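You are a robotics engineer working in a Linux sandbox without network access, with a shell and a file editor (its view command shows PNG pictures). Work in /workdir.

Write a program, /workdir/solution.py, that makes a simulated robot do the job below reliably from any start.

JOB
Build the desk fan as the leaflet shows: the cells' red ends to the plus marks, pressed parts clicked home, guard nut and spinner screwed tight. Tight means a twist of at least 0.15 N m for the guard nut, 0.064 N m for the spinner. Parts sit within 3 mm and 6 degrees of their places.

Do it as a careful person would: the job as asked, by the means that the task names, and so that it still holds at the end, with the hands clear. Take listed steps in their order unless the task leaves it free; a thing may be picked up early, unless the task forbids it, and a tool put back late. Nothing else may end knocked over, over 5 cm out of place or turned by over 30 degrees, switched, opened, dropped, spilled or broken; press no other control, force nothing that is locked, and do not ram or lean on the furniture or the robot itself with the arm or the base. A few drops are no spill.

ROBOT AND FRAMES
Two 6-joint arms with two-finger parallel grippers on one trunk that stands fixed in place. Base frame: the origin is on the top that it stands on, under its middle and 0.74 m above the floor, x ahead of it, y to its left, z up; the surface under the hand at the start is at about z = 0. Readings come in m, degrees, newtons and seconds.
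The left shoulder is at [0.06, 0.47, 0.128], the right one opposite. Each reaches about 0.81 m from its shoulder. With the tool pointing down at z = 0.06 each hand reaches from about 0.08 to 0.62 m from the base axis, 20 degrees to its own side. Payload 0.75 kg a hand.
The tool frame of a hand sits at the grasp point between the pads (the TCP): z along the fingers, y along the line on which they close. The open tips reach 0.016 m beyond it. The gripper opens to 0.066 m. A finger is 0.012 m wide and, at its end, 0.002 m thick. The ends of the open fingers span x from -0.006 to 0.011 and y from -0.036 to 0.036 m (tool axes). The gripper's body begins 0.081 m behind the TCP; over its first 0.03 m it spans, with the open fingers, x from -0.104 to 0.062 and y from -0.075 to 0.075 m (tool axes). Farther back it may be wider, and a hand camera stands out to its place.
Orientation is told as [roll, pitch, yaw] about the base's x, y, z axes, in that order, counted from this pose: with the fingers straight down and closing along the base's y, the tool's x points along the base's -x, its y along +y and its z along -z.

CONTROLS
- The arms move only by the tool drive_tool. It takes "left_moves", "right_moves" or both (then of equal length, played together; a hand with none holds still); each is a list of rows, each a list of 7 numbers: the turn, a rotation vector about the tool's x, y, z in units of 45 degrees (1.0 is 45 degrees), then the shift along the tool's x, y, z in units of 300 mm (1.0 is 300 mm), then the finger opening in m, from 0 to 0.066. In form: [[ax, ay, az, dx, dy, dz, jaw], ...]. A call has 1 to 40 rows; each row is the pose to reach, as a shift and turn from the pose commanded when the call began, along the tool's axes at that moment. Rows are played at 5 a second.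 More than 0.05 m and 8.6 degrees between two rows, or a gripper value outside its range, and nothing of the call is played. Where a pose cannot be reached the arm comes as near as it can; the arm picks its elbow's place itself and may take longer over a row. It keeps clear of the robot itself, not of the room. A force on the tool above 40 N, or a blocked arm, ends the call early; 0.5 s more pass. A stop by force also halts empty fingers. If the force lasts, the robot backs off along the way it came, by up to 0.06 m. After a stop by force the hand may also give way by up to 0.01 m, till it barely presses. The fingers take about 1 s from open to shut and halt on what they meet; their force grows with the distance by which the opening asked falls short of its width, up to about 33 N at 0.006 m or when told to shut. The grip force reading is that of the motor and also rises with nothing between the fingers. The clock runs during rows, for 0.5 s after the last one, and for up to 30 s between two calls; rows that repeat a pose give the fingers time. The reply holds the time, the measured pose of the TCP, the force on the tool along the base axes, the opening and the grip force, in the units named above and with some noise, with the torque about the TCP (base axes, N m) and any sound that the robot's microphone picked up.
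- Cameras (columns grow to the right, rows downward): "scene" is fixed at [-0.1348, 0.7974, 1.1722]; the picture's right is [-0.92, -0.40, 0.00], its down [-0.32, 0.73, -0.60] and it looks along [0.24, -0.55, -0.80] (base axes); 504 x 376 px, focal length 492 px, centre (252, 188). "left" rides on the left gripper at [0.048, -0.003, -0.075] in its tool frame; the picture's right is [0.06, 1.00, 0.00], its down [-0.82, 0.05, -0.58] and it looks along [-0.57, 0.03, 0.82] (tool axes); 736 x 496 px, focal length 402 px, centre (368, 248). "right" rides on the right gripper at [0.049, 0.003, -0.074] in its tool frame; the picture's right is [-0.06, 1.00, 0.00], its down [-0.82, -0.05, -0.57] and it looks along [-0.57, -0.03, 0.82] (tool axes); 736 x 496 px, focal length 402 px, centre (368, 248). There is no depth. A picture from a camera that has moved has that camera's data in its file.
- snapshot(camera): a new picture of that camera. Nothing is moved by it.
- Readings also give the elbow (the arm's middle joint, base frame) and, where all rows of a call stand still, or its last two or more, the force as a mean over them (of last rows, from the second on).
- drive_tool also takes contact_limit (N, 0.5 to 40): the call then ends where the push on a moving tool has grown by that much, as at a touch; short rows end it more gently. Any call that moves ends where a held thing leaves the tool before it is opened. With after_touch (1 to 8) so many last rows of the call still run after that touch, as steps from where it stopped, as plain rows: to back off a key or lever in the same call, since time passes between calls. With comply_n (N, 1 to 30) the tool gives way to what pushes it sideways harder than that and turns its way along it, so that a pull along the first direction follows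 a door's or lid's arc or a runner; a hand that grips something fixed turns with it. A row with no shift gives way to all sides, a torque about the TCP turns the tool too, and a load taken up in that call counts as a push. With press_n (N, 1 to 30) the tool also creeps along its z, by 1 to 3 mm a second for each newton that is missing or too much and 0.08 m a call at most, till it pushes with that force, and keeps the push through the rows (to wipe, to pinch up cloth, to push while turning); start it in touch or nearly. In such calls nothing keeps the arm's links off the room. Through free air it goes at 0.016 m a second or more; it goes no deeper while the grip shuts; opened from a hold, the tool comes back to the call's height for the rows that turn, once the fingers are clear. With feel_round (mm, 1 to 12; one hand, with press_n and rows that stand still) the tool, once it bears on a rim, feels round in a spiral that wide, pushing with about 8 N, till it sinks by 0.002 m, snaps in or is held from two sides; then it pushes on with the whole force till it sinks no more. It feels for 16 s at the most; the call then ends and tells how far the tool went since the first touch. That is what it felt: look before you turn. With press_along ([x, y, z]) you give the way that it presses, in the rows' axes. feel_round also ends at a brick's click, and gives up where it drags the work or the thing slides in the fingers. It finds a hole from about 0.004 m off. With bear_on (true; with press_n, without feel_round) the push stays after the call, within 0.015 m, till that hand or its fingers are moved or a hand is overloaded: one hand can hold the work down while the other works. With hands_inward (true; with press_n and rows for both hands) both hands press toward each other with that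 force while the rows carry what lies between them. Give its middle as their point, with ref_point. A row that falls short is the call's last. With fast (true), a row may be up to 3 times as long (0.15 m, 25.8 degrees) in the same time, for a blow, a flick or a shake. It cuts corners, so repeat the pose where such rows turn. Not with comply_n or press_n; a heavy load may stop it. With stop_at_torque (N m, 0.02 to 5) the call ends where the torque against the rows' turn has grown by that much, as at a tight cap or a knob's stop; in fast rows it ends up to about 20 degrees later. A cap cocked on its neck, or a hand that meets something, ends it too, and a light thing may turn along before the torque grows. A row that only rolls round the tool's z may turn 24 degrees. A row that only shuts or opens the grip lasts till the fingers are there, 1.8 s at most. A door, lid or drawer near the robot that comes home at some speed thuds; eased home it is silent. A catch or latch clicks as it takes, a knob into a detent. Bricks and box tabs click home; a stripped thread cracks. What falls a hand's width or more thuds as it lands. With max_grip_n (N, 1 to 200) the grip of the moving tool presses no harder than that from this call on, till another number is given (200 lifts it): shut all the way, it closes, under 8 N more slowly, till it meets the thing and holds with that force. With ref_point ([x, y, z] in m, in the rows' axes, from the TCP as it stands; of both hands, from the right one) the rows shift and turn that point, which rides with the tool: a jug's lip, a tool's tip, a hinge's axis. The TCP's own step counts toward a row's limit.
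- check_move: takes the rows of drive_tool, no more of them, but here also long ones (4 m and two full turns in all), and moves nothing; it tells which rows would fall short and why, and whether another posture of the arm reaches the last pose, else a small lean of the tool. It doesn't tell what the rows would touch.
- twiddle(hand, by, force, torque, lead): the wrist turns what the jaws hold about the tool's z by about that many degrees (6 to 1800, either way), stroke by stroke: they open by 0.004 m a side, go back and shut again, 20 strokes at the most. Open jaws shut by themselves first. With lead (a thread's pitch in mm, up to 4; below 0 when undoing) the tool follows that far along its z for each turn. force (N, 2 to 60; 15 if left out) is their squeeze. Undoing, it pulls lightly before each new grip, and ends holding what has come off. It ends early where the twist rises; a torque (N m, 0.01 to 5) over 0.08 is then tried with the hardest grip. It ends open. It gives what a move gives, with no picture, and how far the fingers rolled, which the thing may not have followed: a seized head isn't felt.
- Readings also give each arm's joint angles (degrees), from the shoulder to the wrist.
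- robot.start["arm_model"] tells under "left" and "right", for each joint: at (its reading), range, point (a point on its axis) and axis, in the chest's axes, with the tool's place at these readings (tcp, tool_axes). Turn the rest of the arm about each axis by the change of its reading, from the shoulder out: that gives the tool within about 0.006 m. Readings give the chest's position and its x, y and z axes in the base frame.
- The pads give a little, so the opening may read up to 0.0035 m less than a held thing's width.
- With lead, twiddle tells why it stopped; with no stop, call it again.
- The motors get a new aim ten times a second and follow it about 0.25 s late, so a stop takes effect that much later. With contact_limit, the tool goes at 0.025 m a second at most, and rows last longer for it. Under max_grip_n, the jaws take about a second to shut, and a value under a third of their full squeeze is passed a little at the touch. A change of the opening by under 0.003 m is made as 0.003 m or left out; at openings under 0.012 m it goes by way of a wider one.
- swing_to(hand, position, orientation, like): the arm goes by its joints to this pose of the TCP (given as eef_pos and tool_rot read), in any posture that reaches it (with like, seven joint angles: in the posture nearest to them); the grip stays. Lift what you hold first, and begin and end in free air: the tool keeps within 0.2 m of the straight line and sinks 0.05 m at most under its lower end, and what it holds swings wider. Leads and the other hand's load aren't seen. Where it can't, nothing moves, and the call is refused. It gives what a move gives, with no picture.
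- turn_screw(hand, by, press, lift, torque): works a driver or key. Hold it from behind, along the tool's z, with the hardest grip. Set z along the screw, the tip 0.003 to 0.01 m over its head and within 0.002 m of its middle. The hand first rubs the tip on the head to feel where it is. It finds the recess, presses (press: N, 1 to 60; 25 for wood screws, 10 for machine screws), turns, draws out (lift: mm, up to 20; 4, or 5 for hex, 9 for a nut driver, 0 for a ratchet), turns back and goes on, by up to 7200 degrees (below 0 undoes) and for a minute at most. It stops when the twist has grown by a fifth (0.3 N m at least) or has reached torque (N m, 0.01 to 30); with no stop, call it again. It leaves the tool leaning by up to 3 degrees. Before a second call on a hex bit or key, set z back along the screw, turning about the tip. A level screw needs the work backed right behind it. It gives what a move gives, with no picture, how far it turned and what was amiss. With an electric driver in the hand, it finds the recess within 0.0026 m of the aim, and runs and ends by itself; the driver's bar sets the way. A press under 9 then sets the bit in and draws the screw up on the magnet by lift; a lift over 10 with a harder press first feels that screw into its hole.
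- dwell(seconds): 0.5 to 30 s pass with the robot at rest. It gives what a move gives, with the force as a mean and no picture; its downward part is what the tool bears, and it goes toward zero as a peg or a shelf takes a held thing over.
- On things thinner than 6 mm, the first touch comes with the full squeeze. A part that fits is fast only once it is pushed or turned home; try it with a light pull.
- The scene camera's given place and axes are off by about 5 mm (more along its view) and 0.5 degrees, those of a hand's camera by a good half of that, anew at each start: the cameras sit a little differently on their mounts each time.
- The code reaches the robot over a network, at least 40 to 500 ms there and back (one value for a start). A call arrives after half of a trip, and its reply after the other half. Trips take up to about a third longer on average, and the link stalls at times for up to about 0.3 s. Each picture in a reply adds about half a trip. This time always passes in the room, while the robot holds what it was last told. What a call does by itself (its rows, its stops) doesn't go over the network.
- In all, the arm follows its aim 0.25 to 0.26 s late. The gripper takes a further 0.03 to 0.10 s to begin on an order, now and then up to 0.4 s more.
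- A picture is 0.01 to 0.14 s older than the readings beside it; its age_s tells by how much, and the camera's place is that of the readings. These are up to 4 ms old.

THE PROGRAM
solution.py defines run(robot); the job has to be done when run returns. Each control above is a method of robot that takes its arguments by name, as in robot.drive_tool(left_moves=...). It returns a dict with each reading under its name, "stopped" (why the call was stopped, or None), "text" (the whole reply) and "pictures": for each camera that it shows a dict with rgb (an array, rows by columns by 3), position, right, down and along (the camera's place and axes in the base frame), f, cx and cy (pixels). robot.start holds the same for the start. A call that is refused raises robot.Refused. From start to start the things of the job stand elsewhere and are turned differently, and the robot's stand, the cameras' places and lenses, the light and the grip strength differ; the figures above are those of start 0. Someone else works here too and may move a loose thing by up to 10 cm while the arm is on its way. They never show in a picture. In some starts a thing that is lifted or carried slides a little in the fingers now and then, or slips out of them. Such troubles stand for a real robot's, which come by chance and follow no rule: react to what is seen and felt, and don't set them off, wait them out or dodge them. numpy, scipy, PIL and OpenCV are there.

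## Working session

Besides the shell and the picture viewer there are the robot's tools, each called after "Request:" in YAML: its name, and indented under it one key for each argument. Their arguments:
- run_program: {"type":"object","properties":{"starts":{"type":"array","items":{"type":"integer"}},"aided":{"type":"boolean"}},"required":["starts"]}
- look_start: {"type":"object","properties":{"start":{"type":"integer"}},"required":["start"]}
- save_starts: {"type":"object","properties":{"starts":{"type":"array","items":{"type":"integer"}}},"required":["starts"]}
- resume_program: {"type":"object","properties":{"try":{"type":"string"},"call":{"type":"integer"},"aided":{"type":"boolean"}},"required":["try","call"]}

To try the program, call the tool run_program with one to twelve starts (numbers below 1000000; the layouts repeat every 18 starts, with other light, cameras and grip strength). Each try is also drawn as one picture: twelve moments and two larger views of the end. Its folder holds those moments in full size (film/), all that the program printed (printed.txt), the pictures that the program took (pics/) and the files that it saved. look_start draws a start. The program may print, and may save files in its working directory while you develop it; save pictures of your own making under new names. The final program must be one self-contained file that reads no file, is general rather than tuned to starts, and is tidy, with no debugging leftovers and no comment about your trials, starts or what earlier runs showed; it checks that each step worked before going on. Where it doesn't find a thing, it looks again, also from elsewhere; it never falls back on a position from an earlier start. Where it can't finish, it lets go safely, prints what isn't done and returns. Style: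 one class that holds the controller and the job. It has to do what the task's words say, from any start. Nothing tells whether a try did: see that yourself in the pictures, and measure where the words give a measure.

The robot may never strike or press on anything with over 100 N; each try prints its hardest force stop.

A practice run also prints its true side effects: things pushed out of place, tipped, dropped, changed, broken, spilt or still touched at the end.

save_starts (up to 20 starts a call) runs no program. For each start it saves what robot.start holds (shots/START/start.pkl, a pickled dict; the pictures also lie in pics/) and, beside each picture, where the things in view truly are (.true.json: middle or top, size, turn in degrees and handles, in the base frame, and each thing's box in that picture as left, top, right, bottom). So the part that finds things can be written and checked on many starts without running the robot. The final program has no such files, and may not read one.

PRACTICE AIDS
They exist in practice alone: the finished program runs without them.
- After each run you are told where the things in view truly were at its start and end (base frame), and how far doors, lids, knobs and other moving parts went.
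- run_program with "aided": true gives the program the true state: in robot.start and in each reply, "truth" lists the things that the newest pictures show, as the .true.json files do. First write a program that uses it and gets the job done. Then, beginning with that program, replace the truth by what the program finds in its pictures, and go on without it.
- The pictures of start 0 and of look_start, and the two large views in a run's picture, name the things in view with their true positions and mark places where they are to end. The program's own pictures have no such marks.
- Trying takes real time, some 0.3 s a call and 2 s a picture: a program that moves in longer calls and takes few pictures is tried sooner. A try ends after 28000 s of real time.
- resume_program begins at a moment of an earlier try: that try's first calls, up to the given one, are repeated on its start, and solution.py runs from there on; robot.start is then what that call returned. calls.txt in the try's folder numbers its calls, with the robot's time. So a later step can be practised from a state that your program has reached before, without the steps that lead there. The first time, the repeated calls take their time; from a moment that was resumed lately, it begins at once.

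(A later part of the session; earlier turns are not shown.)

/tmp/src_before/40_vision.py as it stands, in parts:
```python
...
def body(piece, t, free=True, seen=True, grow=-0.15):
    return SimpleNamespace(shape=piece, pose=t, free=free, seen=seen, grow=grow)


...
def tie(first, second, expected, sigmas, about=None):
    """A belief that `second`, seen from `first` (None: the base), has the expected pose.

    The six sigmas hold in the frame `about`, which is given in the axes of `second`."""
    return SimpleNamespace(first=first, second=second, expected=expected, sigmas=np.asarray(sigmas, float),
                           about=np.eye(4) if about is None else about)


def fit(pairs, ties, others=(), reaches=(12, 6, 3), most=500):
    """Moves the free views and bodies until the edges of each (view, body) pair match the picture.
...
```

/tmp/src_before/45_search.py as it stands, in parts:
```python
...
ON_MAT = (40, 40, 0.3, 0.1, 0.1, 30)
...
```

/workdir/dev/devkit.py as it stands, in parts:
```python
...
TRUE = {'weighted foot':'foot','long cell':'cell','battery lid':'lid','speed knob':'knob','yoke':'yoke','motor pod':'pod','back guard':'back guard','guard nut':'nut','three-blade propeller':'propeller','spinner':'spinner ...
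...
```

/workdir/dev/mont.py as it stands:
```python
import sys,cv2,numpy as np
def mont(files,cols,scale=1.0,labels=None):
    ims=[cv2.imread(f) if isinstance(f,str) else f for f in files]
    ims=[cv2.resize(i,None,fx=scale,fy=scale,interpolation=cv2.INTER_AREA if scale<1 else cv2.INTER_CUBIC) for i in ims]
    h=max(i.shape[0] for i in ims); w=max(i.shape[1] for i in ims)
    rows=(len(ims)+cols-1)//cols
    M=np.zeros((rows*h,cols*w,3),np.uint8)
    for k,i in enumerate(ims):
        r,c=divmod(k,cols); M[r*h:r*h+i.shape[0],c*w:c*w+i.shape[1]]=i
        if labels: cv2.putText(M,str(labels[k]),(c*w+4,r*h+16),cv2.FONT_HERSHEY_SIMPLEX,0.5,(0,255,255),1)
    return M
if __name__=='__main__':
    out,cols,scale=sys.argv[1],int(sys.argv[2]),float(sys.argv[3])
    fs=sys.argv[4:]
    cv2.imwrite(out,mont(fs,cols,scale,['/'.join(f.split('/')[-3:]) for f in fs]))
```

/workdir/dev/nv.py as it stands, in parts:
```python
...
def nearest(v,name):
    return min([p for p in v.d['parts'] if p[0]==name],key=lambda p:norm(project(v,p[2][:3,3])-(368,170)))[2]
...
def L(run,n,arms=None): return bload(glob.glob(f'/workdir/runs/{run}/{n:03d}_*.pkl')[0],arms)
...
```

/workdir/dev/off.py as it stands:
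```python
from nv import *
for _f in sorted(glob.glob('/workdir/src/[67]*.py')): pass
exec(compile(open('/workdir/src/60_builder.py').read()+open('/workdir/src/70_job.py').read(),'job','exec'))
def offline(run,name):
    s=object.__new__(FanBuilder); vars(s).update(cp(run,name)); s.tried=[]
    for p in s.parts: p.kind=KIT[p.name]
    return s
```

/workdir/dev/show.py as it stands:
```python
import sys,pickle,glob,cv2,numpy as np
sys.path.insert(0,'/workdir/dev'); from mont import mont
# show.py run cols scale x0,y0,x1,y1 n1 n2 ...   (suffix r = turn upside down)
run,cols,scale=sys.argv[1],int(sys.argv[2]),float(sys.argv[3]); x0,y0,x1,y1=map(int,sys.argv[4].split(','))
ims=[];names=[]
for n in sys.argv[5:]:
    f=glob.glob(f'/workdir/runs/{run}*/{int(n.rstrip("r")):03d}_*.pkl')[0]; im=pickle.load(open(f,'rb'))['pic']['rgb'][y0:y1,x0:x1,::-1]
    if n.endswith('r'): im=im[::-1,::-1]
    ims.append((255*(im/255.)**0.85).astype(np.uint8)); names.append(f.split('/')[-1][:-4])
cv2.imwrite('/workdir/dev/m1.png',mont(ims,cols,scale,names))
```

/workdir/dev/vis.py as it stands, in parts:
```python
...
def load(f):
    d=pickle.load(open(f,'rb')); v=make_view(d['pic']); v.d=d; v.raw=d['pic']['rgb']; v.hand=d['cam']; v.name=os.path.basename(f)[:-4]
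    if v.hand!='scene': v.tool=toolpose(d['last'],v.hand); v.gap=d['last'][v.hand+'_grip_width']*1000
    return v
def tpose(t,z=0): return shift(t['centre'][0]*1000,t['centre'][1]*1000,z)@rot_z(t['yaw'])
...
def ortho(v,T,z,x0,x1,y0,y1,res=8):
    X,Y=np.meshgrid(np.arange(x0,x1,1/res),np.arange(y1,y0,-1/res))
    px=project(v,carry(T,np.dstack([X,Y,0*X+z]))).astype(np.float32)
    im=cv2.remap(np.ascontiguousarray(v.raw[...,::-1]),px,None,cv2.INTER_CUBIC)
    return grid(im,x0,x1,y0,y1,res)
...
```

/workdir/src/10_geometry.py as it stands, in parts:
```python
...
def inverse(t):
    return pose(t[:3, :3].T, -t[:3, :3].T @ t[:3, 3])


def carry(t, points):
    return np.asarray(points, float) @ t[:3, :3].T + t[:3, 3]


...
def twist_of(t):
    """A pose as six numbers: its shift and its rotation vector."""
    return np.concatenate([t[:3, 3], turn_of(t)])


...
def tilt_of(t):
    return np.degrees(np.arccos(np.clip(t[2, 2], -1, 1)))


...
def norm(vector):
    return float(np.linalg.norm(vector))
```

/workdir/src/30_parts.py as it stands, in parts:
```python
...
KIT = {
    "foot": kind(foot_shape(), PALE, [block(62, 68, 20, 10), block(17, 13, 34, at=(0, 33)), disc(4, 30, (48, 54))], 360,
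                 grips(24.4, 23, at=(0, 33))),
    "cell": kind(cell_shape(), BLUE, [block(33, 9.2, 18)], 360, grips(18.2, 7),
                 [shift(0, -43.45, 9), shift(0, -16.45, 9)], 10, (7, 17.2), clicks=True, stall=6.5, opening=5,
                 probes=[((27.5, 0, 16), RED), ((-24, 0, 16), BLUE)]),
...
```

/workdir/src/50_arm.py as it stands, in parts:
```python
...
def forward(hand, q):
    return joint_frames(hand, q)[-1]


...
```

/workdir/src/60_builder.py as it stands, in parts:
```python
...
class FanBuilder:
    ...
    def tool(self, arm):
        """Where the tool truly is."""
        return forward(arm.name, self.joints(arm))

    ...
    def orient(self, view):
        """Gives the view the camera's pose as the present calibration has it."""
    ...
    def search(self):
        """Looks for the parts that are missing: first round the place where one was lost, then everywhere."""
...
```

```bash
cd /workdir/dev; cat > pushstat.py <<'E'
import re,sys,glob,collections
out=collections.defaultdict(list)
for f in sorted(sum([glob.glob(f'/workdir/runs/{r}*/dev.txt') for r in sys.argv[1:]],[])):
    name=None; cur=None
    for l in open(f):
        m=re.search(r'===== (\D+)',l)
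        if m: name=m.group(1).strip(); cur=None
        if 'choose' in l or 'held' in l or 'press' in l: 
            if cur: cur=None
        m=re.search(r'push [lr] (\d+) \[ *(\S+) +(\S+) +(\S+) *\]',l)
        if m:
            if cur is None: cur=[f.split('/')[-2].split('t')[-1]]; out[name].append(cur)
            cur.append('%.1f'%float(m.group(4)))
        if cur and 'snap' in l: cur.append('*')
        if cur and 'SETBACK' in l: cur.append('FAIL')
for k,v in out.items():
    print(k); print('   '+' | '.join(c[0]+': '+' '.join(c[1:]) for c in v))
E
python pushstat.py 024 028
```

```text
cell
   219: 4.5 * 1.2 | 219: 4.9 3.2 * 0.6 | 220: 4.5 4.3 * 0.2 | 220: 5.3 4.2 3.6 3.5 3.2 2.2 1.4 FAIL | 220: 2.7 1.1 * -1.7 | 221: 5.4 3.0 * 0.5 | 223: 4.7 3.9 0.8 * -0.9 | 223: 3.1 * 0.2 | 224: 3.6 * 1.2 | 224: 2.6 0.6 -3.0 -8.1 -7.9 FAIL | 224: 3.3 2.2 2.2 1.5 1.2 -0.2 -1.4 | 224: 3.1 1.3 * -1.9 | 226: 3.9 * 0.5 | 226: 6.4 4.4 * 1.6 | 229: 7.1 6.8 6.3 5.3 4.6 3.1 1.8 FAIL | 229: 5.1 4.3 1.6 * -0.1 | 229: 5.9 3.4 * 1.2 | 231: 3.9 * 1.8 | 231: 4.6 2.3 * -0.6 | 239: 5.0 2.6 * 1.1 | 239: 4.7 * 1.6 | 241: 6.5 5.3 * 1.8 | 241: 7.2 7.0 6.4 5.2 4.5 3.3 1.4 FAIL
lid
   219: 1.4 -0.1 * -1.0 | 220: 1.2 -1.0 * -2.3 | 223: 0.3 -1.0 * -2.1 | 224: 0.7 -0.5 * -1.7 | 226: -0.6 | 229: 1.5 * -0.5 | 231: 0.7 * -0.8 | 239: 2.7 2.1 -0.1 * -0.8
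knob
   219: -0.1 -1.1 * -1.8 | 220: 2.4 -0.9 -1.2 -2.3 -3.4 * -5.1 | 223: -0.5 * -3.0 | 224: -1.4 -1.8 * -2.6 | 226: -0.4 -0.5 * -1.5 | 229: 4.9 -0.1 * -1.0 | 231: 2.3 0.3 * -0.9 | 239: -0.3 -0.8 * -1.6
yoke
   219: 1.1 0.9 0.8 0.7 0.6 -0.3 * -2.4 | 220: 7.3 1.3 0.4 0.4 * -0.7 | 223: 0.5 -0.5 -0.6 -0.6 * -1.6 | 224: 1.5 0.1 0.1 0.0 0.0 * -1.2 | 226: 6.1 1.8 -0.4 -0.6 * -1.5 | 229: 1.6 -0.3 -0.8 -1.0 * -2.3 | 231: 1.0 0.1 -0.3 * -1.4 | 239: 9.4 0.8 -0.7 -0.7 * -2.0
pod
   219: 2.1 -0.3 -0.4 -0.5 * -1.4 | 220: 7.7 1.9 0.8 0.8 0.7 * -0.3 | 223: 4.6 0.4 0.2 0.1 * -1.0 | 224: 0.7 0.7 0.6 0.6 * -0.3 | 226: 0.4 0.3 0.5 * -0.6 | 229: 6.5 0.4 -0.2 -0.3 * -1.3 | 231: 4.9 0.7 -0.3 * -1.0 | 239: 17.2 13.6 10.4 FAIL | 239: 15.7 12.2 12.0 FAIL | 239: 3.1 -0.3 -0.5 * -1.2
backguard
   219: -1.3 -2.6 -2.9 | 220: 0.6 -1.8 -3.3 | 223: 0.2 -1.5 -3.3 | 224: -1.7 -3.0 -3.2 | 226: -0.2 -0.4 -1.5 | 229: -0.0 -1.4 -2.5 | 231: -0.2 -1.4 -2.6 | 239: -1.5 -1.7 -2.1
nut
   219: 7.9 7.8 7.8 | 220: 7.4 7.4 7.3 | 223: 6.6 6.5 6.5 | 224: 6.8 6.8 6.7 | 226: 6.5 6.5 6.4 | 229: 6.5 6.5 6.5 | 231: 11.2 9.2 8.9 | 239: 6.4 6.3 6.3
propeller
   219: 1.0 0.5 -0.3 | 220: 0.1 -1.6 -1.6 | 223: -2.1 -2.2 -2.3 | 224: 1.5 1.4 -1.1 | 226: 0.5 0.5 0.5 | 229: 1.1 -0.1 -0.1 | 231: 2.6 1.0 0.3 | 239: 0.1 0.1 0.2
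spinner
   219: 5.7 5.7 5.6 | 220: 5.5 5.6 5.5 | 223: 4.9 4.9 4.9 | 224: 4.9 4.8 4.9 | 226: 5.2 5.2 5.2 | 229: 10.2 8.5 6.2 | 231: 4.4 4.3 4.3 | 239: 4.3 4.3 4.3
frontguard
   219: 1.3 1.4 1.3 | 220: 1.2 1.1 1.0 | 223: -0.1 -0.1 -0.1 | 224: 0.4 0.4 0.6 | 226: 0.9 0.8 0.3 | 229: 0.5 0.0 -0.0 | 231: 0.2 0.1 0.0 | 239: 0.0 -0.1 -0.0
clip
   219: 3.8 3.8 | 219: 3.1 2.8 | 219: 0.6 0.6 0.7 -1.8 -2.1 -1.8 * 0.4 0.3 -2.1 -2.1 * * | 220: 3.9 3.3 | 220: 2.4 2.2 | 220: -1.9 -1.9 -2.0 0.2 0.3 0.4 * -2.2 -2.3 -0.1 -0.1 * * | 223: 1.5 1.6 | 223: 1.1 1.0 | 223: -0.0 -0.1 * -4.7 -4.6 -4.5 -1.1 -1.0 -4.2 -4.5 * -1.4 -1.5 * -7.0 -7.1 | 224: 1.6 1.4 | 224: 1.7 1.9 | 224: 0.5 0.3 0.3 * -2.8 -2.5 -2.5 -0.2 -0.7 * | 226: 2.9 2.5 * | 226: 2.2 1.9 * | 229: 3.6 2.4 * | 229: 1.9 1.8 * | 231: 1.6 1.4 * | 231: 6.7 5.0 * | 239: 0.7 0.7 * | 239: 1.4 1.1 *
cap
   219: 1.1 | 220: 1.5 * 0.4 | 224: 1.3 * 0.1 | 226: -0.1 | 229: 0.7 0.1 * -0.3 | 231: -0.4 | 239: 0.5 * -0.6
```

```bash
cd /workdir/dev; python - <<'E'
import pickle,glob
for f in sorted(glob.glob('/workdir/runs/028_start229/0[2-4]*.pkl'))[::3]:
    x=pickle.load(open(f,'rb')); print(f[-22:],[(t['centre'],t.get('size'),t['yaw']) for t in x['truth'] if t['name']=='long cell'])
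E
grep -n -A28 "===== cell0" ../runs/028_start229/dev.txt | cut -c1-200
```

```text
9/020_l_place_foot.pkl [([0.159, -0.08, 0.009], [0.065, 0.018, 0.018], -37.0), ([0.282, 0.425, 0.009], [0.065, 0.018, 0.018], 131.0)]
9/023_l_place_foot.pkl [([0.159, -0.08, 0.009], [0.065, 0.018, 0.018], -37.0), ([0.282, 0.425, 0.009], [0.065, 0.018, 0.018], 131.0)]
9/026_l_place_foot.pkl [([0.159, -0.08, 0.009], [0.065, 0.018, 0.018], -37.0), ([0.282, 0.425, 0.009], [0.065, 0.018, 0.018], 131.0)]
9/029_r_place_foot.pkl [([0.159, -0.08, 0.009], [0.065, 0.018, 0.018], -37.0), ([0.282, 0.425, 0.009], [0.065, 0.018, 0.018], 131.0)]
art229/032_l_cell0.pkl [([0.159, -0.08, 0.009], [0.065, 0.018, 0.018], -37.0), ([0.282, 0.425, 0.009], [0.065, 0.018, 0.018], 131.0)]
art229/035_l_cell0.pkl [([0.237, 0.083, 0.038], [0.065, 0.018, 0.018], -179.0), ([0.282, 0.425, 0.009], [0.065, 0.018, 0.018], 131.0)]
art229/038_l_cell0.pkl [([0.237, 0.085, 0.024], [0.065, 0.018, 0.018], -179.0), ([0.282, 0.425, 0.009], [0.065, 0.018, 0.018], 131.0)]
art229/041_l_cell0.pkl [([0.237, 0.085, 0.052], [0.065, 0.018, 0.018], -179.0), ([0.282, 0.425, 0.009], [0.065, 0.018, 0.018], 131.0)]
art229/044_l_cell1.pkl [([0.236, 0.088, 0.02], [0.065, 0.018, 0.018], -179.0), ([0.282, 0.425, 0.009], [0.065, 0.018, 0.018], 131.0)]
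art229/047_l_cell1.pkl [([0.236, 0.088, 0.02], [0.065, 0.018, 0.018], -179.0), ([0.237, 0.06, 0.037], [0.065, 0.018, 0.018], -179.0)]
30:[102 t238 r1520 p30] ===== cell0
31-[102 t238 r1520 p30] choose cell [161.1 -81.9   0. ] left lean 0 gap 38 score 13.6 q [-79.  50.  50.   0.  80. -42.]
32-[105 t250 r1528 p31]   sight cell 0.84 0.91 251  [-0.1 -0.4 -0.1]
33-[107 t253 r1532 p32]   sight cell 0.86 0.91 251  [0.1 0.5 0. ]
34-[119 t273 r1547 p33]   held 0.94 204 [ 0.2 -0.  -0.1 -0.   1.1 -0.1] gap 16.7
35-[121 t281 r1554 p34]   held 0.76 203 [ 0.1 -0.1  0.  -0.1 -0.1 -0.1] gap 16.7
36-[121 t281 r1554 p34]   fan  foot 0.92/350 [ 0.4 -0.2 -0.4  0. ]
37-[125 t287 r1562 p35]   held 0.74 203 [ 0.  -0.   0.1 -0.1  0.  -0.1] gap 16.7
38-[125 t287 r1562 p35]   fan  foot 0.92/350 [-0.1  0.1 -0.2 -0. ]
39-[133 t302 r1577 p35]   push l 4 [1.  0.2 7.1] F [  5. -11.  10.] 10.8(0.9) t(0.7) 8.7(0.8) t(0.8) 7.7(1.0)
40-[134 t304 r1580 p35]   push l 7 [1.  0.4 6.8] F [ 3. -8. 12.] 
41-[135 t306 r1582 p35]   push l 11 [1.1 0.6 6.3] F [ 5. -9. 15.] 
42-[136 t308 r1584 p35]   push l 15 [0.9 0.6 5.3] F [  6. -11.  18.] 
43-[137 t310 r1586 p35]   push l 19 [0.9 0.9 4.6] F [  8. -16.  25.] 
44-[138 t312 r1588 p35]   push l 23 [0.6 0.8 3.1] F [  6. -10.  24.] 
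45-[139 t314 r1591 p35]   push l 27 [0.5 1.  1.8] F [  8. -14.  28.] 
46-[143 t320 r1597 p36]   fan  foot 0.94/350 cell 0.97/204 [-0.2 -1.2  0.4  0.1] miss cell [ 0.3 -0.8  6.  -1.6 -4.2 -0.3] rise 0.0
47-[145 t326 r1601 p37]   fan  foot 0.94/350 cell 0.85/243 [-0.6 -0.2  0.5  0. ] miss cell [-3.2  4.1 -1.7 -0.8 -2.4  4.6] rise 0.0
48-   SETBACK the cell sits askew
49-[145 t326 r1601 p37] RECOVER after the cell sits askew False
50-[147 t330 r1603 p37] choose cell [244.1  77.2   7.3] left lean 0 gap 23 score 7.8 q [-64.  25.  94.  -2.  63. -67.]
51-[149 t334 r1607 p38]   fan  foot 0.97/350 ? 0.86/245 [ 1.  -0.3 -0.5 -0.2] miss cell [-2.1 -1.4 -0.8  0.1 -2.7 -0.3] rise 0.0
52-[151 t337 r1609 p39]   fan  foot 0.89/350 ? 0.81/253 [-0.5 -0.  -0.   0.2] miss cell [-0.8 -0.6  1.6  0.8 -6.3  0.4] rise 0.0
53-[164 t358 r1631 p40]   held 0.81 203 [ 2.4  0.1 -2.1  0.   2.   0.3] gap 16.7
54-[166 t362 r1635 p41]   held 0.78 203 [ 0.  0. -0.  0. -0. -0.] gap 16.7
55-[166 t362 r1635 p41]   fan  foot 0.89/350 [ 0.3 -1.7 -0.3  0.4]
56-[170 t368 r1642 p42]   held 0.79 203 [ 0.1 -0.   0.  -0.   0.2 -0.1] gap 16.7
57-[170 t368 r1642 p42]   fan  foot 0.91/350 [ 0.   0.   0.2 -0. ]
58-[179 t384 r1656 p42]   push l 4 [0.5 0.4 5.1] F [ 4. -7.  7.] 8.8(1.2) t(1.1) 6.5(0.8) t(0.7) 5.5(0.7) t(0.7)
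```

```bash
cd /workdir/dev; cat > t50.py <<'E'
from off import *
ims=[]
for run,n in (('028_start229',23),('028_start229',24),('028_start229',25),('028_start229',26),('028_start229',38),('028_start229',44)):
    v=L(run,n); v=FanBuilder.orient(None,v); T=nearest(v,'foot'); b=body(KIT['foot'].shape,T)
    fit([(v,b)],[tie(None,b,T,ON_MAT),tie(None,v,v.read,v.sigmas)],reaches=(10,6,3))
    ims.append(ortho(v,b.pose,16,-48,48,-64,4,res=7))
cv2.imwrite('m1.png',mont(ims,3,1))
E
OMP_NUM_THREADS=1 python t50.py
```

```text
(no output)
```

View /workdir/dev/m1.png

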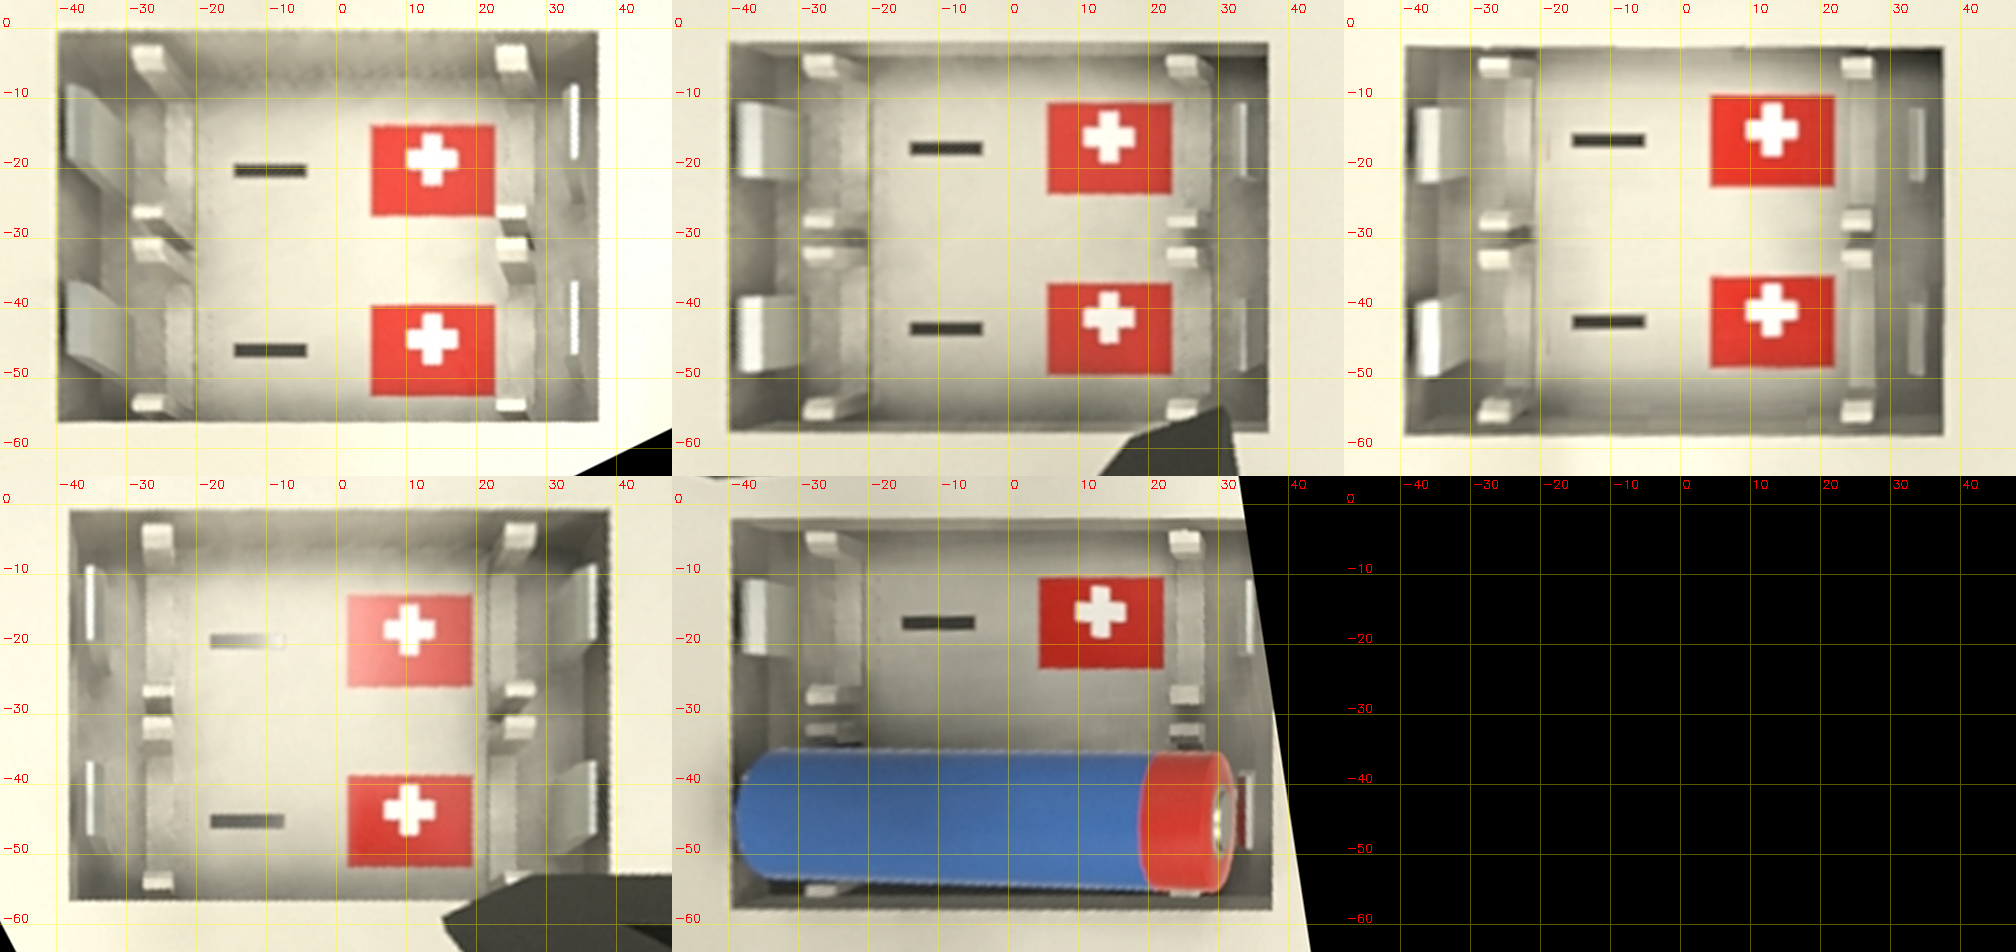

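```bash
cd /workdir/dev; cat > t51.py <<'E'
from off import *
ims=[]
for run,ns in (('028_start229',(36,37,38,39)),('028_start241',range(40,50)),('024_start220',range(36,50))):
  for n in ns:
    try: v=L(run,n)
    except Exception: continue
    T=v.d['truth']; ft=[t for t in T if t['name']=='weighted foot']
    if not ft: continue
    F=inverse(tpose(ft[0]))
    print(run,n,v.name,v.d['held'],[(carry(F,1000*np.array(t['centre'])).round(1),t['yaw']-ft[0]['yaw'],{k:x for k,x in t.items() if k not in('name','centre','yaw','size','box')}) for t in T if t['name']=='long cell' and norm(carry(F,1000*np.array(t['centre']))[:2])<80])
E
OMP_NUM_THREADS=1 python t51.py; python show.py 028_start229 2 1.3 0,0,736,496 36 37 38 39
```

```text
028_start229 36 036_l_cell0 None [(array([ -0.8, -44. ,  24. ]), 0.0, {'tilt': 9, 'foot_top_z': [0.01, 0.038]})]
028_start229 37 037_l_cell0 None [(array([ -0.8, -44. ,  24. ]), 0.0, {'tilt': 9, 'foot_top_z': [0.01, 0.038]})]
028_start229 38 038_l_cell0 None [(array([ -0.8, -44. ,  24. ]), 0.0, {'tilt': 9, 'foot_top_z': [0.01, 0.038]})]
028_start229 39 039_l_cell0 None [(array([ -0.8, -44. ,  24. ]), 0.0, {'tilt': 9, 'foot_top_z': [0.01, 0.038]})]
028_start241 40 040_r_place_foot None []
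028_start241 41 041_r_place_foot None []
028_start241 42 042_l_cell0 None []
028_start241 43 043_l_cell0 None []
028_start241 44 044_l_cell0 cell []
028_start241 45 045_l_cell0 cell [(array([ -1.2, -44. ,  50. ]), 0.0, {'tilt': 1, 'foot_top_z': [0.04, 0.059]})]
028_start241 46 046_l_cell0 cell [(array([  0.8, -44. ,  38. ]), 0.0, {'tilt': 1, 'foot_top_z': [0.029, 0.048]})]
028_start241 47 047_l_cell1 None [(array([ -0.2, -45. ,  20. ]), 0.0, {'tilt': 2, 'foot_top_z': [0.01, 0.03]})]
028_start241 48 048_l_cell1 None [(array([ -0.2, -45. ,  20. ]), 0.0, {'tilt': 2, 'foot_top_z': [0.01, 0.03]})]
028_start241 49 049_l_cell1 cell [(array([ -0.2, -45. ,  20. ]), 0.0, {'tilt': 2, 'foot_top_z': [0.01, 0.03]})]
024_start220 36 036_l_cell1 None [(array([ -1., -44.,  20.]), 0.0, {'tilt': 1, 'foot_top_z': [0.01, 0.03]})]
024_start220 37 037_l_cell1 None [(array([ -1., -44.,  20.]), 0.0, {'tilt': 1, 'foot_top_z': [0.01, 0.03]})]
024_start220 38 038_l_cell1 cell [(array([ -1., -44.,  20.]), 0.0, {'tilt': 1, 'foot_top_z': [0.01, 0.03]})]
024_start220 39 039_l_cell1 cell [(array([ -1., -19.,  49.]), -1.0, {'tilt': 3, 'foot_top_z': [0.039, 0.058]}), (array([ -1., -44.,  20.]), 0.0, {'tilt': 1, 'foot_top_z': [0.01, 0.03]})]
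024_start220 40 040_l_cell1 cell [(array([ -1., -16.,  39.]), -360.0, {'tilt': 4, 'foot_top_z': [0.029, 0.048]}), (array([ -1., -44.,  20.]), 0.0, {'tilt': 1, 'foot_top_z': [0.01, 0.03]})]
024_start220 41 041_l_cell1 None [(array([  0., -16.,  24.]), -360.0, {'tilt': 9, 'foot_top_z': [0.01, 0.038]}), (array([  0., -44.,  20.]), 0.0, {'tilt': 1, 'foot_top_z': [0.01, 0.029]})]
024_start220 42 042_l_cell1 None [(array([  0., -16.,  24.]), -360.0, {'tilt': 9, 'foot_top_z': [0.01, 0.038]}), (array([  0., -44.,  20.]), 0.0, {'tilt': 1, 'foot_top_z': [0.01, 0.029]})]
024_start220 43 043_l_cell1 None [(array([  0., -16.,  24.]), -360.0, {'tilt': 9, 'foot_top_z': [0.01, 0.038]}), (array([  0., -44.,  20.]), 0.0, {'tilt': 1, 'foot_top_z': [0.01, 0.029]})]
024_start220 44 044_l_cell1 None [(array([  0., -16.,  24.]), -360.0, {'tilt': 9, 'foot_top_z': [0.01, 0.038]}), (array([  0., -44.,  20.]), 0.0, {'tilt': 1, 'foot_top_z': [0.01, 0.029]})]
024_start220 45 045_l_cell1 cell [(array([  0., -18.,  58.]), -360.0, {'tilt': 9, 'foot_top_z': [0.044, 0.072]}), (array([  0., -44.,  20.]), 0.0, {'tilt': 1, 'foot_top_z': [0.01, 0.029]})]
024_start220 46 046_l_cell1 cell [(array([ -4., -16.,  53.]), -360.0, {'tilt': 1, 'foot_top_z': [0.044, 0.063]}), (array([  0., -44.,  20.]), 0.0, {'tilt': 1, 'foot_top_z': [0.01, 0.029]})]
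024_start220 47 047_l_cell1 cell [(array([  2., -17.,  38.]), -1.0, {'tilt': 2, 'foot_top_z': [0.028, 0.048]}), (array([  0., -44.,  20.]), 0.0, {'tilt': 1, 'foot_top_z': [0.01, 0.029]})]
024_start220 48 048_l_lid0 None [(array([  0., -17.,  20.]), 0.0, {'tilt': 1, 'foot_top_z': [0.01, 0.029]}), (array([  0., -44.,  20.]), 0.0, {'tilt': 1, 'foot_top_z': [0.01, 0.029]})]
024_start220 49 049_l_lid0 None [(array([  0., -17.,  20.]), 0.0, {'tilt': 1, 'foot_top_z': [0.01, 0.029]}), (array([  0., -44.,  20.]), 0.0, {'tilt': 1, 'foot_top_z': [0.01, 0.029]})]
```

View /workdir/dev/m1.png

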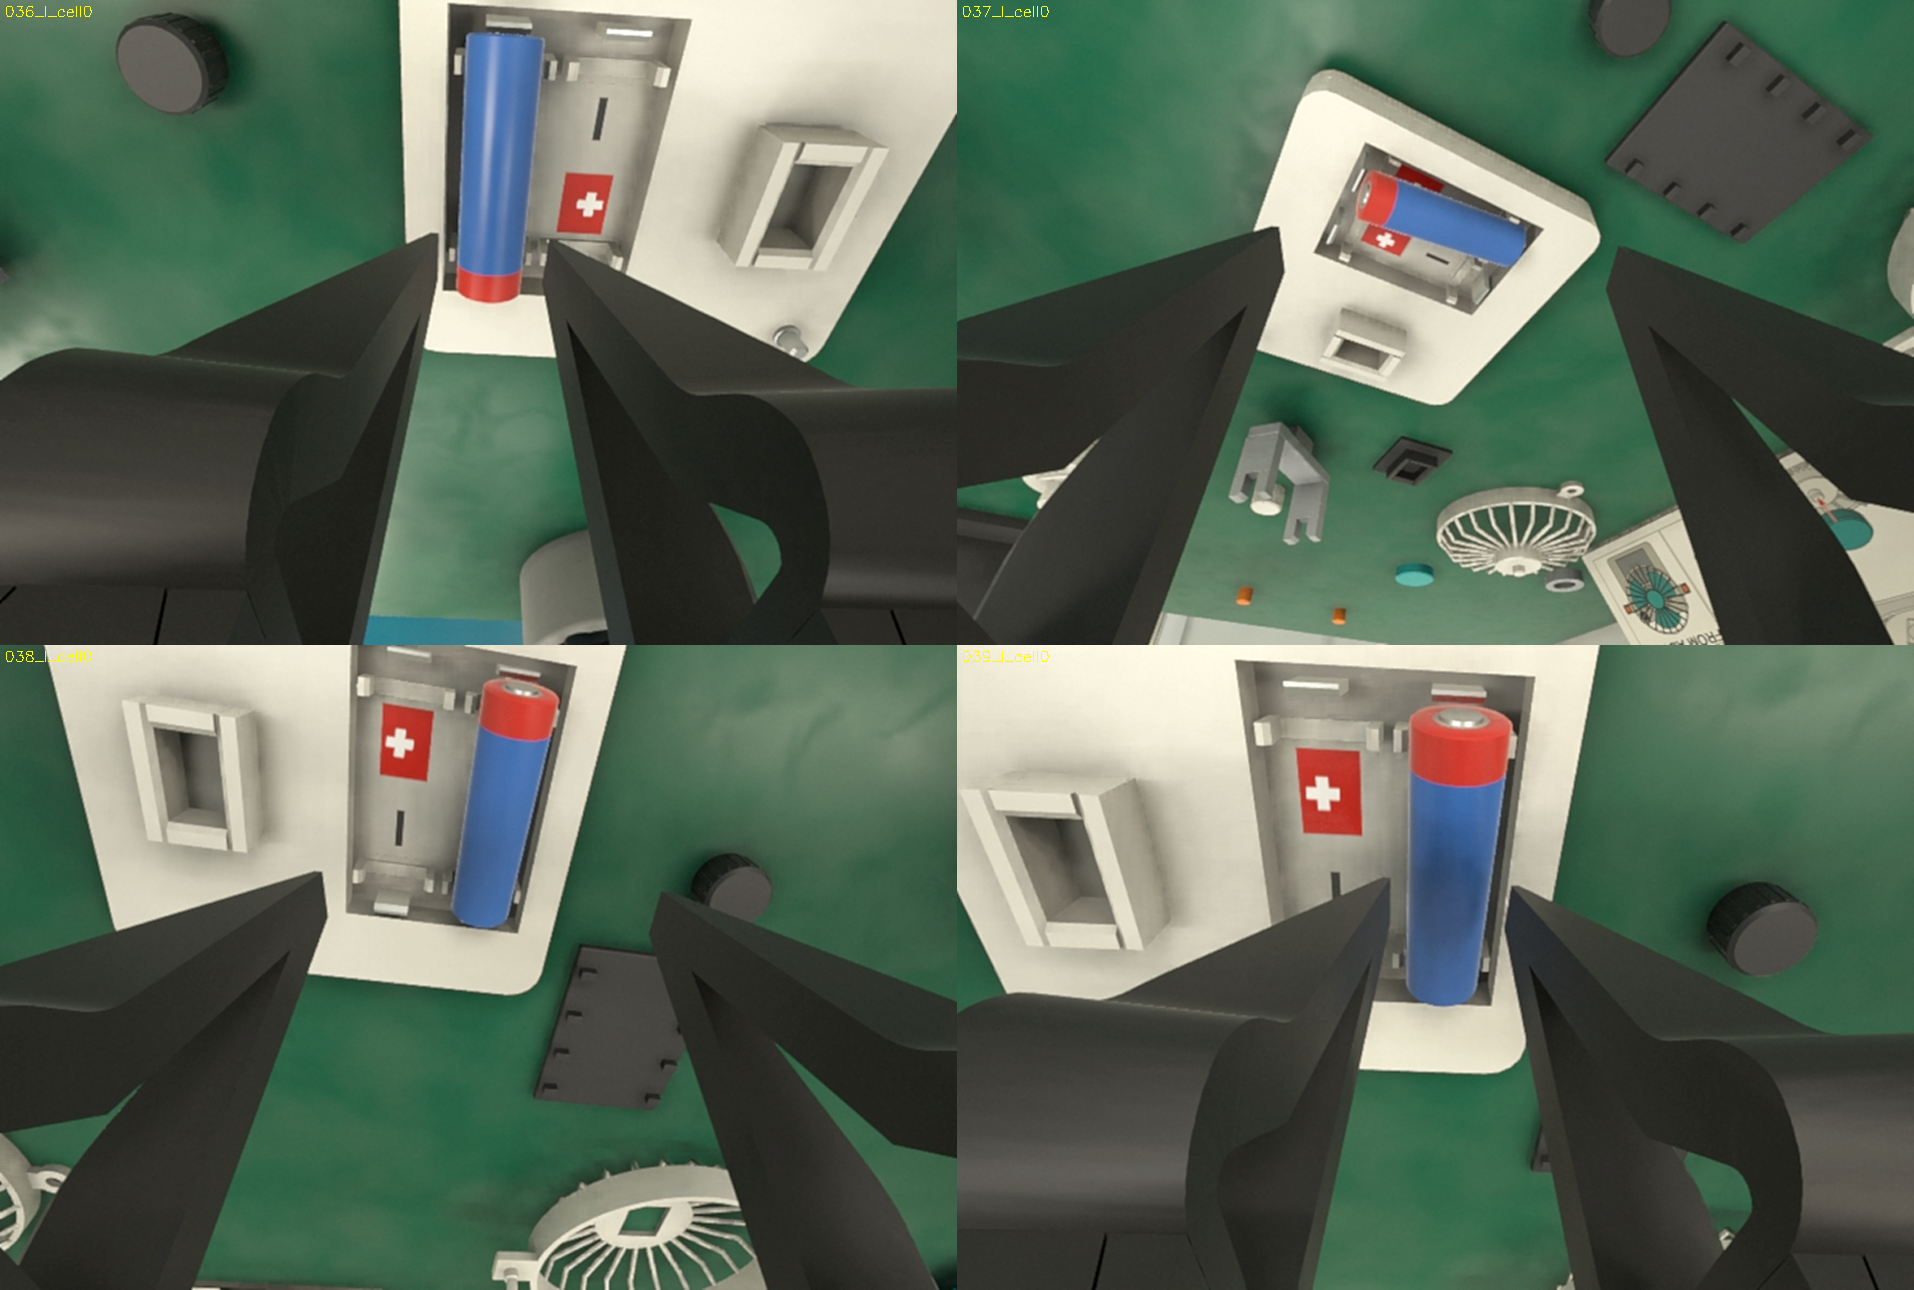

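```bash
cd /workdir/dev; cat > t52.py <<'E'
from off import *
# error of believed held pose (relative to believed foot) vs truth at the line-up pictures
import collections
acc=collections.defaultdict(list)
for d in sorted(glob.glob('/workdir/runs/02[48]_*')):
    fs=sorted(glob.glob(d+'/[0-9][0-9][0-9]_*.pkl')); X=[pickle.load(open(f,'rb')) for f in fs]
    for x in X: x.pop('pic')
    for f,x,y in zip(fs,X,X[1:]):
        if not x.get('held') or not x.get('fan') : continue
        T=x['truth']; ft=[t for t in T if t['name']=='weighted foot']
        if not ft: continue
        a=SimpleNamespace(**x['arm']); tool=forward(a.name,x['joints']+a.offsets[:6]); P=tool@a.grip
        Fb=[p[2] for p in x['parts'] if p[0]=='foot'][0]
        rel=inverse(Fb)@P
        if rel[2,3]>KIT[x['held']].seats[0][2,3]+KIT[x['held']].entry+13 or min(norm((rel-s)[:2,3]) for s in KIT[x['held']].seats)>8: continue
        c=[t for t in T if TRUE.get(t['name'])==x['held']]
        if not c: continue
        c=min(c,key=lambda t:norm(1000*np.array(t['centre'])[:2]-P[:2,3])); tr=carry(inverse(tpose(ft[0])),1000*np.array(c['centre']))
        e=tr-rel[:3,3]; acc[x['held']].append(np.r_[e,c.get('tilt',0),tilt_of(rel)])
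        if x['held']=='cell': print(d[-3:],f[-20:-4],'true-believed',e,'tilt',c.get('tilt',0),'bel',twist_of(rel)[3:],'camera at foot x',np.sign(carry(inverse(Fb),carry(tool,(50,0,0)))[0]-rel[0,3]))
for k,v in acc.items(): print(k,len(v),np.mean(v,0),np.std(v,0))
E
OMP_NUM_THREADS=1 python t52.py
```

```text
219 t219/035_l_cell0 true-believed [0.52 0.09 8.53] tilt 45 bel [0.05 0.02 0.25] camera at foot x -1.0
219 t219/042_l_cell1 true-believed [-0.31  0.66  9.94] tilt 59 bel [-0.11 -0.25  0.11] camera at foot x 1.0
220 t220/035_l_cell0 true-believed [-0.18 -0.14  8.8 ] tilt 1 bel [-0.    0.    0.04] camera at foot x -1.0
220 t220/040_l_cell1 true-believed [-1.24  0.02  8.96] tilt 4 bel [ 0.16 -0.22  0.45] camera at foot x 1.0
220 t220/047_l_cell1 true-believed [ 1.11 -0.5   9.98] tilt 2 bel [-0.31 -0.28 -0.37] camera at foot x 1.0
221 t221/035_l_cell0 true-believed [ 1.24 -0.1   8.78] tilt 2 bel [0.15 0.46 0.35] camera at foot x -1.0
223 t223/049_l_cell0 true-believed [0.41 0.39 9.24] tilt 6 bel [ 0.24 -0.05  0.44] camera at foot x -1.0
223 t223/054_l_cell1 true-believed [ 1.52 -0.21  8.28] tilt 1 bel [-0.11  0.18  0.33] camera at foot x -1.0
224 t224/035_r_cell0 true-believed [ 0.11 -0.91  8.88] tilt 6 bel [ 0.17 -0.09  0.22] camera at foot x 1.0
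224 t224/040_l_cell1 true-believed [-0.04 -0.57 13.98] tilt 11 bel [-0.61 10.19  0.68] camera at foot x 1.0
224 t224/047_l_cell1 true-believed [-10.13   1.01  10.36] tilt 6 bel [-0.08  0.03 -0.22] camera at foot x 1.0
224 t224/058_l_cell1 true-believed [ 0.9  -0.08 10.86] tilt 21 bel [ 0.4  -0.23  0.01] camera at foot x 1.0
226 t226/040_r_cell0 true-believed [-0.55 -1.52 10.63] tilt 1 bel [ 0.02 -0.02  0.32] camera at foot x 1.0
226 t226/045_l_cell1 true-believed [0.26 0.53 8.99] tilt 3 bel [-0.12 -0.21  0.12] camera at foot x -1.0
229 t229/035_l_cell0 true-believed [-0.01  0.48  9.13] tilt 2 bel [ 0.09 -0.04  0.34] camera at foot x -1.0
229 t229/042_l_cell0 true-believed [ 1.39 -0.1  10.3 ] tilt 2 bel [-0.02  0.04  0.12] camera at foot x 1.0
229 t229/047_l_cell1 true-believed [ 0.12 -0.31  9.  ] tilt 1 bel [0.24 0.32 0.04] camera at foot x 1.0
231 t231/037_l_cell0 true-believed [0.69 0.83 8.94] tilt 1 bel [0.03 0.04 0.45] camera at foot x -1.0
231 t231/042_l_cell1 true-believed [ 0.09 -0.23  8.98] tilt 0 bel [-0.03  0.02  0.05] camera at foot x 1.0
239 t239/035_l_cell0 true-believed [ 0.38 -0.31  9.22] tilt 1 bel [0.19 0.14 0.31] camera at foot x -1.0
239 t239/042_l_cell1 true-believed [ 0.11 -0.22  8.76] tilt 1 bel [-0.33 -0.25  0.05] camera at foot x 1.0
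241 t241/046_l_cell0 true-believed [ 0.92 -0.76  8.41] tilt 1 bel [-0.09 -0.12  0.23] camera at foot x -1.0
241 t241/051_l_cell1 true-believed [ 0.38 -0.34  9.17] tilt 2 bel [-0.14 -0.09 -0.23] camera at foot x -1.0
cell 23 [-0.1  -0.1   9.48  7.78  0.64] [ 2.23  0.57  1.19 14.5   2.04]
lid 8 [-0.17 -0.55 10.03  0.62  0.26] [0.44 0.38 0.24 0.48 0.14]
knob 8 [-0.09 -0.2   8.08  0.25  0.25] [0.51 0.48 0.51 0.43 0.14]
yoke 8 [-0.03 -0.06 29.91  0.12  0.26] [0.43 0.52 0.34 0.33 0.07]
pod 10 [-0.07  0.07 45.18  0.    0.27] [0.94 0.43 0.45 0.   0.12]
back guard 8 [-0.04 -0.26 22.77  0.    0.21] [0.39 0.34 0.36 0.   0.13]
nut 10 [0.09 0.26 6.3  0.5  0.55] [0.5  0.44 0.41 0.5  0.52]
propeller 8 [ 0.03 -0.45 11.27  0.5   0.32] [2.44 3.26 0.43 0.5  0.18]
spinner 8 [-0.25 -0.37  9.74  0.38  0.28] [0.54 0.41 0.45 0.48 0.13]
front guard 8 [ 0.02  0.11 22.27  0.38  0.29] [0.4  0.57 0.43 0.48 0.21]
clip 20 [-0.25  0.08  7.46  0.7   0.47] [0.69 0.75 0.72 0.64 0.36]
```

```bash
cd /workdir/dev; python - <<'E'
import sys,pickle,glob,cv2,numpy as np
from mont import mont
ims=[];names=[]
for run,ns in (('028_start241',(51,52,53)),('024_start220',(40,41,42)),('024_start224',(41,42,43))):
    for n in ns:
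        f=glob.glob(f'/workdir/runs/{run}/{n:03d}_*.pkl')[0]; ims.append(pickle.load(open(f,'rb'))['pic']['rgb'][:330,130:610,::-1]); names.append(run[-3:]+f.split('/')[-1][:-4])
cv2.imwrite('m1.png',mont(ims,3,1.1,names))
E
grep -A22 "===== cell1" ../runs/028_start241/dev.txt | cut -c1-170;  grep -A16 "===== cell1" ../runs/024_start220/dev.txt | cut -c1-170
```

```text
[167 t368 r1651 p46] ===== cell1
[167 t368 r1651 p46] choose cell [263.6 203.6   4. ] left lean 0 gap 38 score 13.6 q [-53.   9. 120.   0.  51.  37.]
[169 t372 r1655 p47]   sight cell 0.98 0.97 182  [-0.9 -1.5  0.1]
[171 t376 r1657 p48]   sight cell 0.88 0.90 248  [-0.1 -0.1  0.1]
[180 t391 r1666 p49]   held 0.81 205 [ 0.5  0.1 -0.4  0.   1.2  0.3] gap 16.6
[182 t397 r1671 p50]   held 0.78 207 [-0.1 -0.   0.   0.1  0.  -0. ] gap 16.6
[182 t397 r1671 p50]   fan  foot 0.95/350 cell 0.55/154 [-0.1  0.  -0.   0.2]
[186 t404 r1679 p51]   held 0.79 207 [-0.  -0.1  0.   0.1  0.  -0.1] gap 16.6
[186 t404 r1679 p51]   fan  foot 0.94/346 cell 0.49/145 [-0.2  0.2 -0.2 -0.3]
[196 t424 r1695 p51]   push l 4 [ 0.7 -0.4  7.2] F [ 3. -4. 12.] 9.1(0.7) t(0.7) 8.1(0.5) 7.2(0.7)
[197 t426 r1697 p51]   push l 7 [ 0.7 -0.2  7. ] F [ 4. -6. 12.] 
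[198 t428 r1699 p51]   push l 11 [0.7 0.2 6.4] F [ 3. -6. 15.] 
[199 t430 r1701 p51]   push l 15 [0.8 0.5 5.2] F [ 5. -9. 20.] 
[200 t432 r1702 p51]   push l 19 [0.6 0.7 4.5] F [ 4. -9. 21.] 
[201 t434 r1705 p51]   push l 23 [0.6 0.8 3.3] F [  6. -14.  25.] 
[202 t436 r1707 p51]   push l 27 [0.2 0.9 1.4] F [  6. -11.  25.] 
[206 t442 r1712 p52]   fan  foot 0.95/350 cell 0.94/117 cell 0.98/204 [0.3 0.1 0.2 0. ] miss cell [ 0.   0.3  7.5  5.6 -3.9 -2.3] rise 0.0
[208 t449 r1716 p53]   fan  foot 0.93/350 cell 0.90/245 cell 0.89/244 [-0.7  0.1  0.1 -0. ] miss cell [-2.4  3.7 -0.9 -0.7 -1.4  1.6] rise 0.0
   SETBACK the cell sits askew
[208 t449 r1716 p53] RECOVER after the cell sits askew False
[210 t453 r1718 p53] choose cell [260.   52.    8.1] left lean 0 gap 23 score 7.9 q [-64.  29.  86.  -1.  66. -64.]
[212 t457 r1721 p54]   fan  foot 0.93/350 cell 0.99/202 ? 0.90/243 [ 0.4 -0.6 -0.1 -0.2] miss cell [-1.1 -0.7  0.5  0.9 -3.  -2.3] rise 0.0
[214 t460 r1724 p55]   fan  foot 0.90/350 cell 0.68/122 ? 0.83/248 [-0.4  0.2 -0.4  0. ] miss cell [-0.7 -0.6  1.6 -0.1 -4.2 -1.8] rise 0.0
[133 t270 r377 p35] ===== cell1
[133 t270 r377 p35] choose cell [ 99.3 200.6   0. ] left lean 0 gap 38 score 13.3 q [-81.  -1. 134.   0.  47. -68.]
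[135 t277 r382 p36]   sight cell 0.88 0.94 248  [-0.  -1.7  0.3]
[137 t279 r384 p37]   sight cell 0.86 0.94 246  [-0.  -0.3 -0. ]
[144 t287 r390 p38]   held 0.85 203 [ 0.6 -0.   1.3  0.1  0.3 -0.2] gap 16.5
[146 t291 r394 p39]   held 0.75 203 [ 0.   0.1  0.1 -0.1  0.   0.2] gap 16.5
[146 t291 r394 p39]   fan  foot 0.96/350 cell 0.54/184 [-0.8 -0.2 -0.1 -0.1]
[150 t295 r400 p40]   held 0.74 203 [ 0.   0.   0.1 -0.1  0.2 -0.1] gap 16.5
[150 t295 r400 p40]   fan  foot 0.95/350 cell 0.51/173 [-0.  -0.  -0.1  0.1]
[161 t310 r415 p40]   push l 4 [ 0.1 -0.2  5.3] F [-0.  0.  5.] 10.3(2.4) 8.3(2.6) 7.6(2.9)
[162 t312 r417 p40]   push l 7 [0.1 0.2 4.2] F [ 2. -8. 14.] 
[163 t314 r419 p40]   push l 11 [-0.3  0.4  3.6] F [-0. -3. 14.] 
[164 t315 r420 p40]   push l 15 [-0.3  0.4  3.5] F [ 2. -7. 20.] 
[165 t317 r423 p40]   push l 19 [-0.3  0.4  3.2] F [ 3. -8. 20.] 
[166 t319 r425 p40]   push l 23 [-0.5  0.3  2.2] F [-2.  0. 22.] 
[167 t320 r426 p40]   push l 27 [-0.5  0.4  1.4] F [ 3. -7. 25.] 
[171 t326 r432 p41]   fan  foot 0.96/350 cell 0.79/196 cell 0.87/198 [-0.4  0.   0.6 -0.4] miss cell [-0.9 -0.4  0.2 -0.2  6.2  1.1] rise 0.0
```

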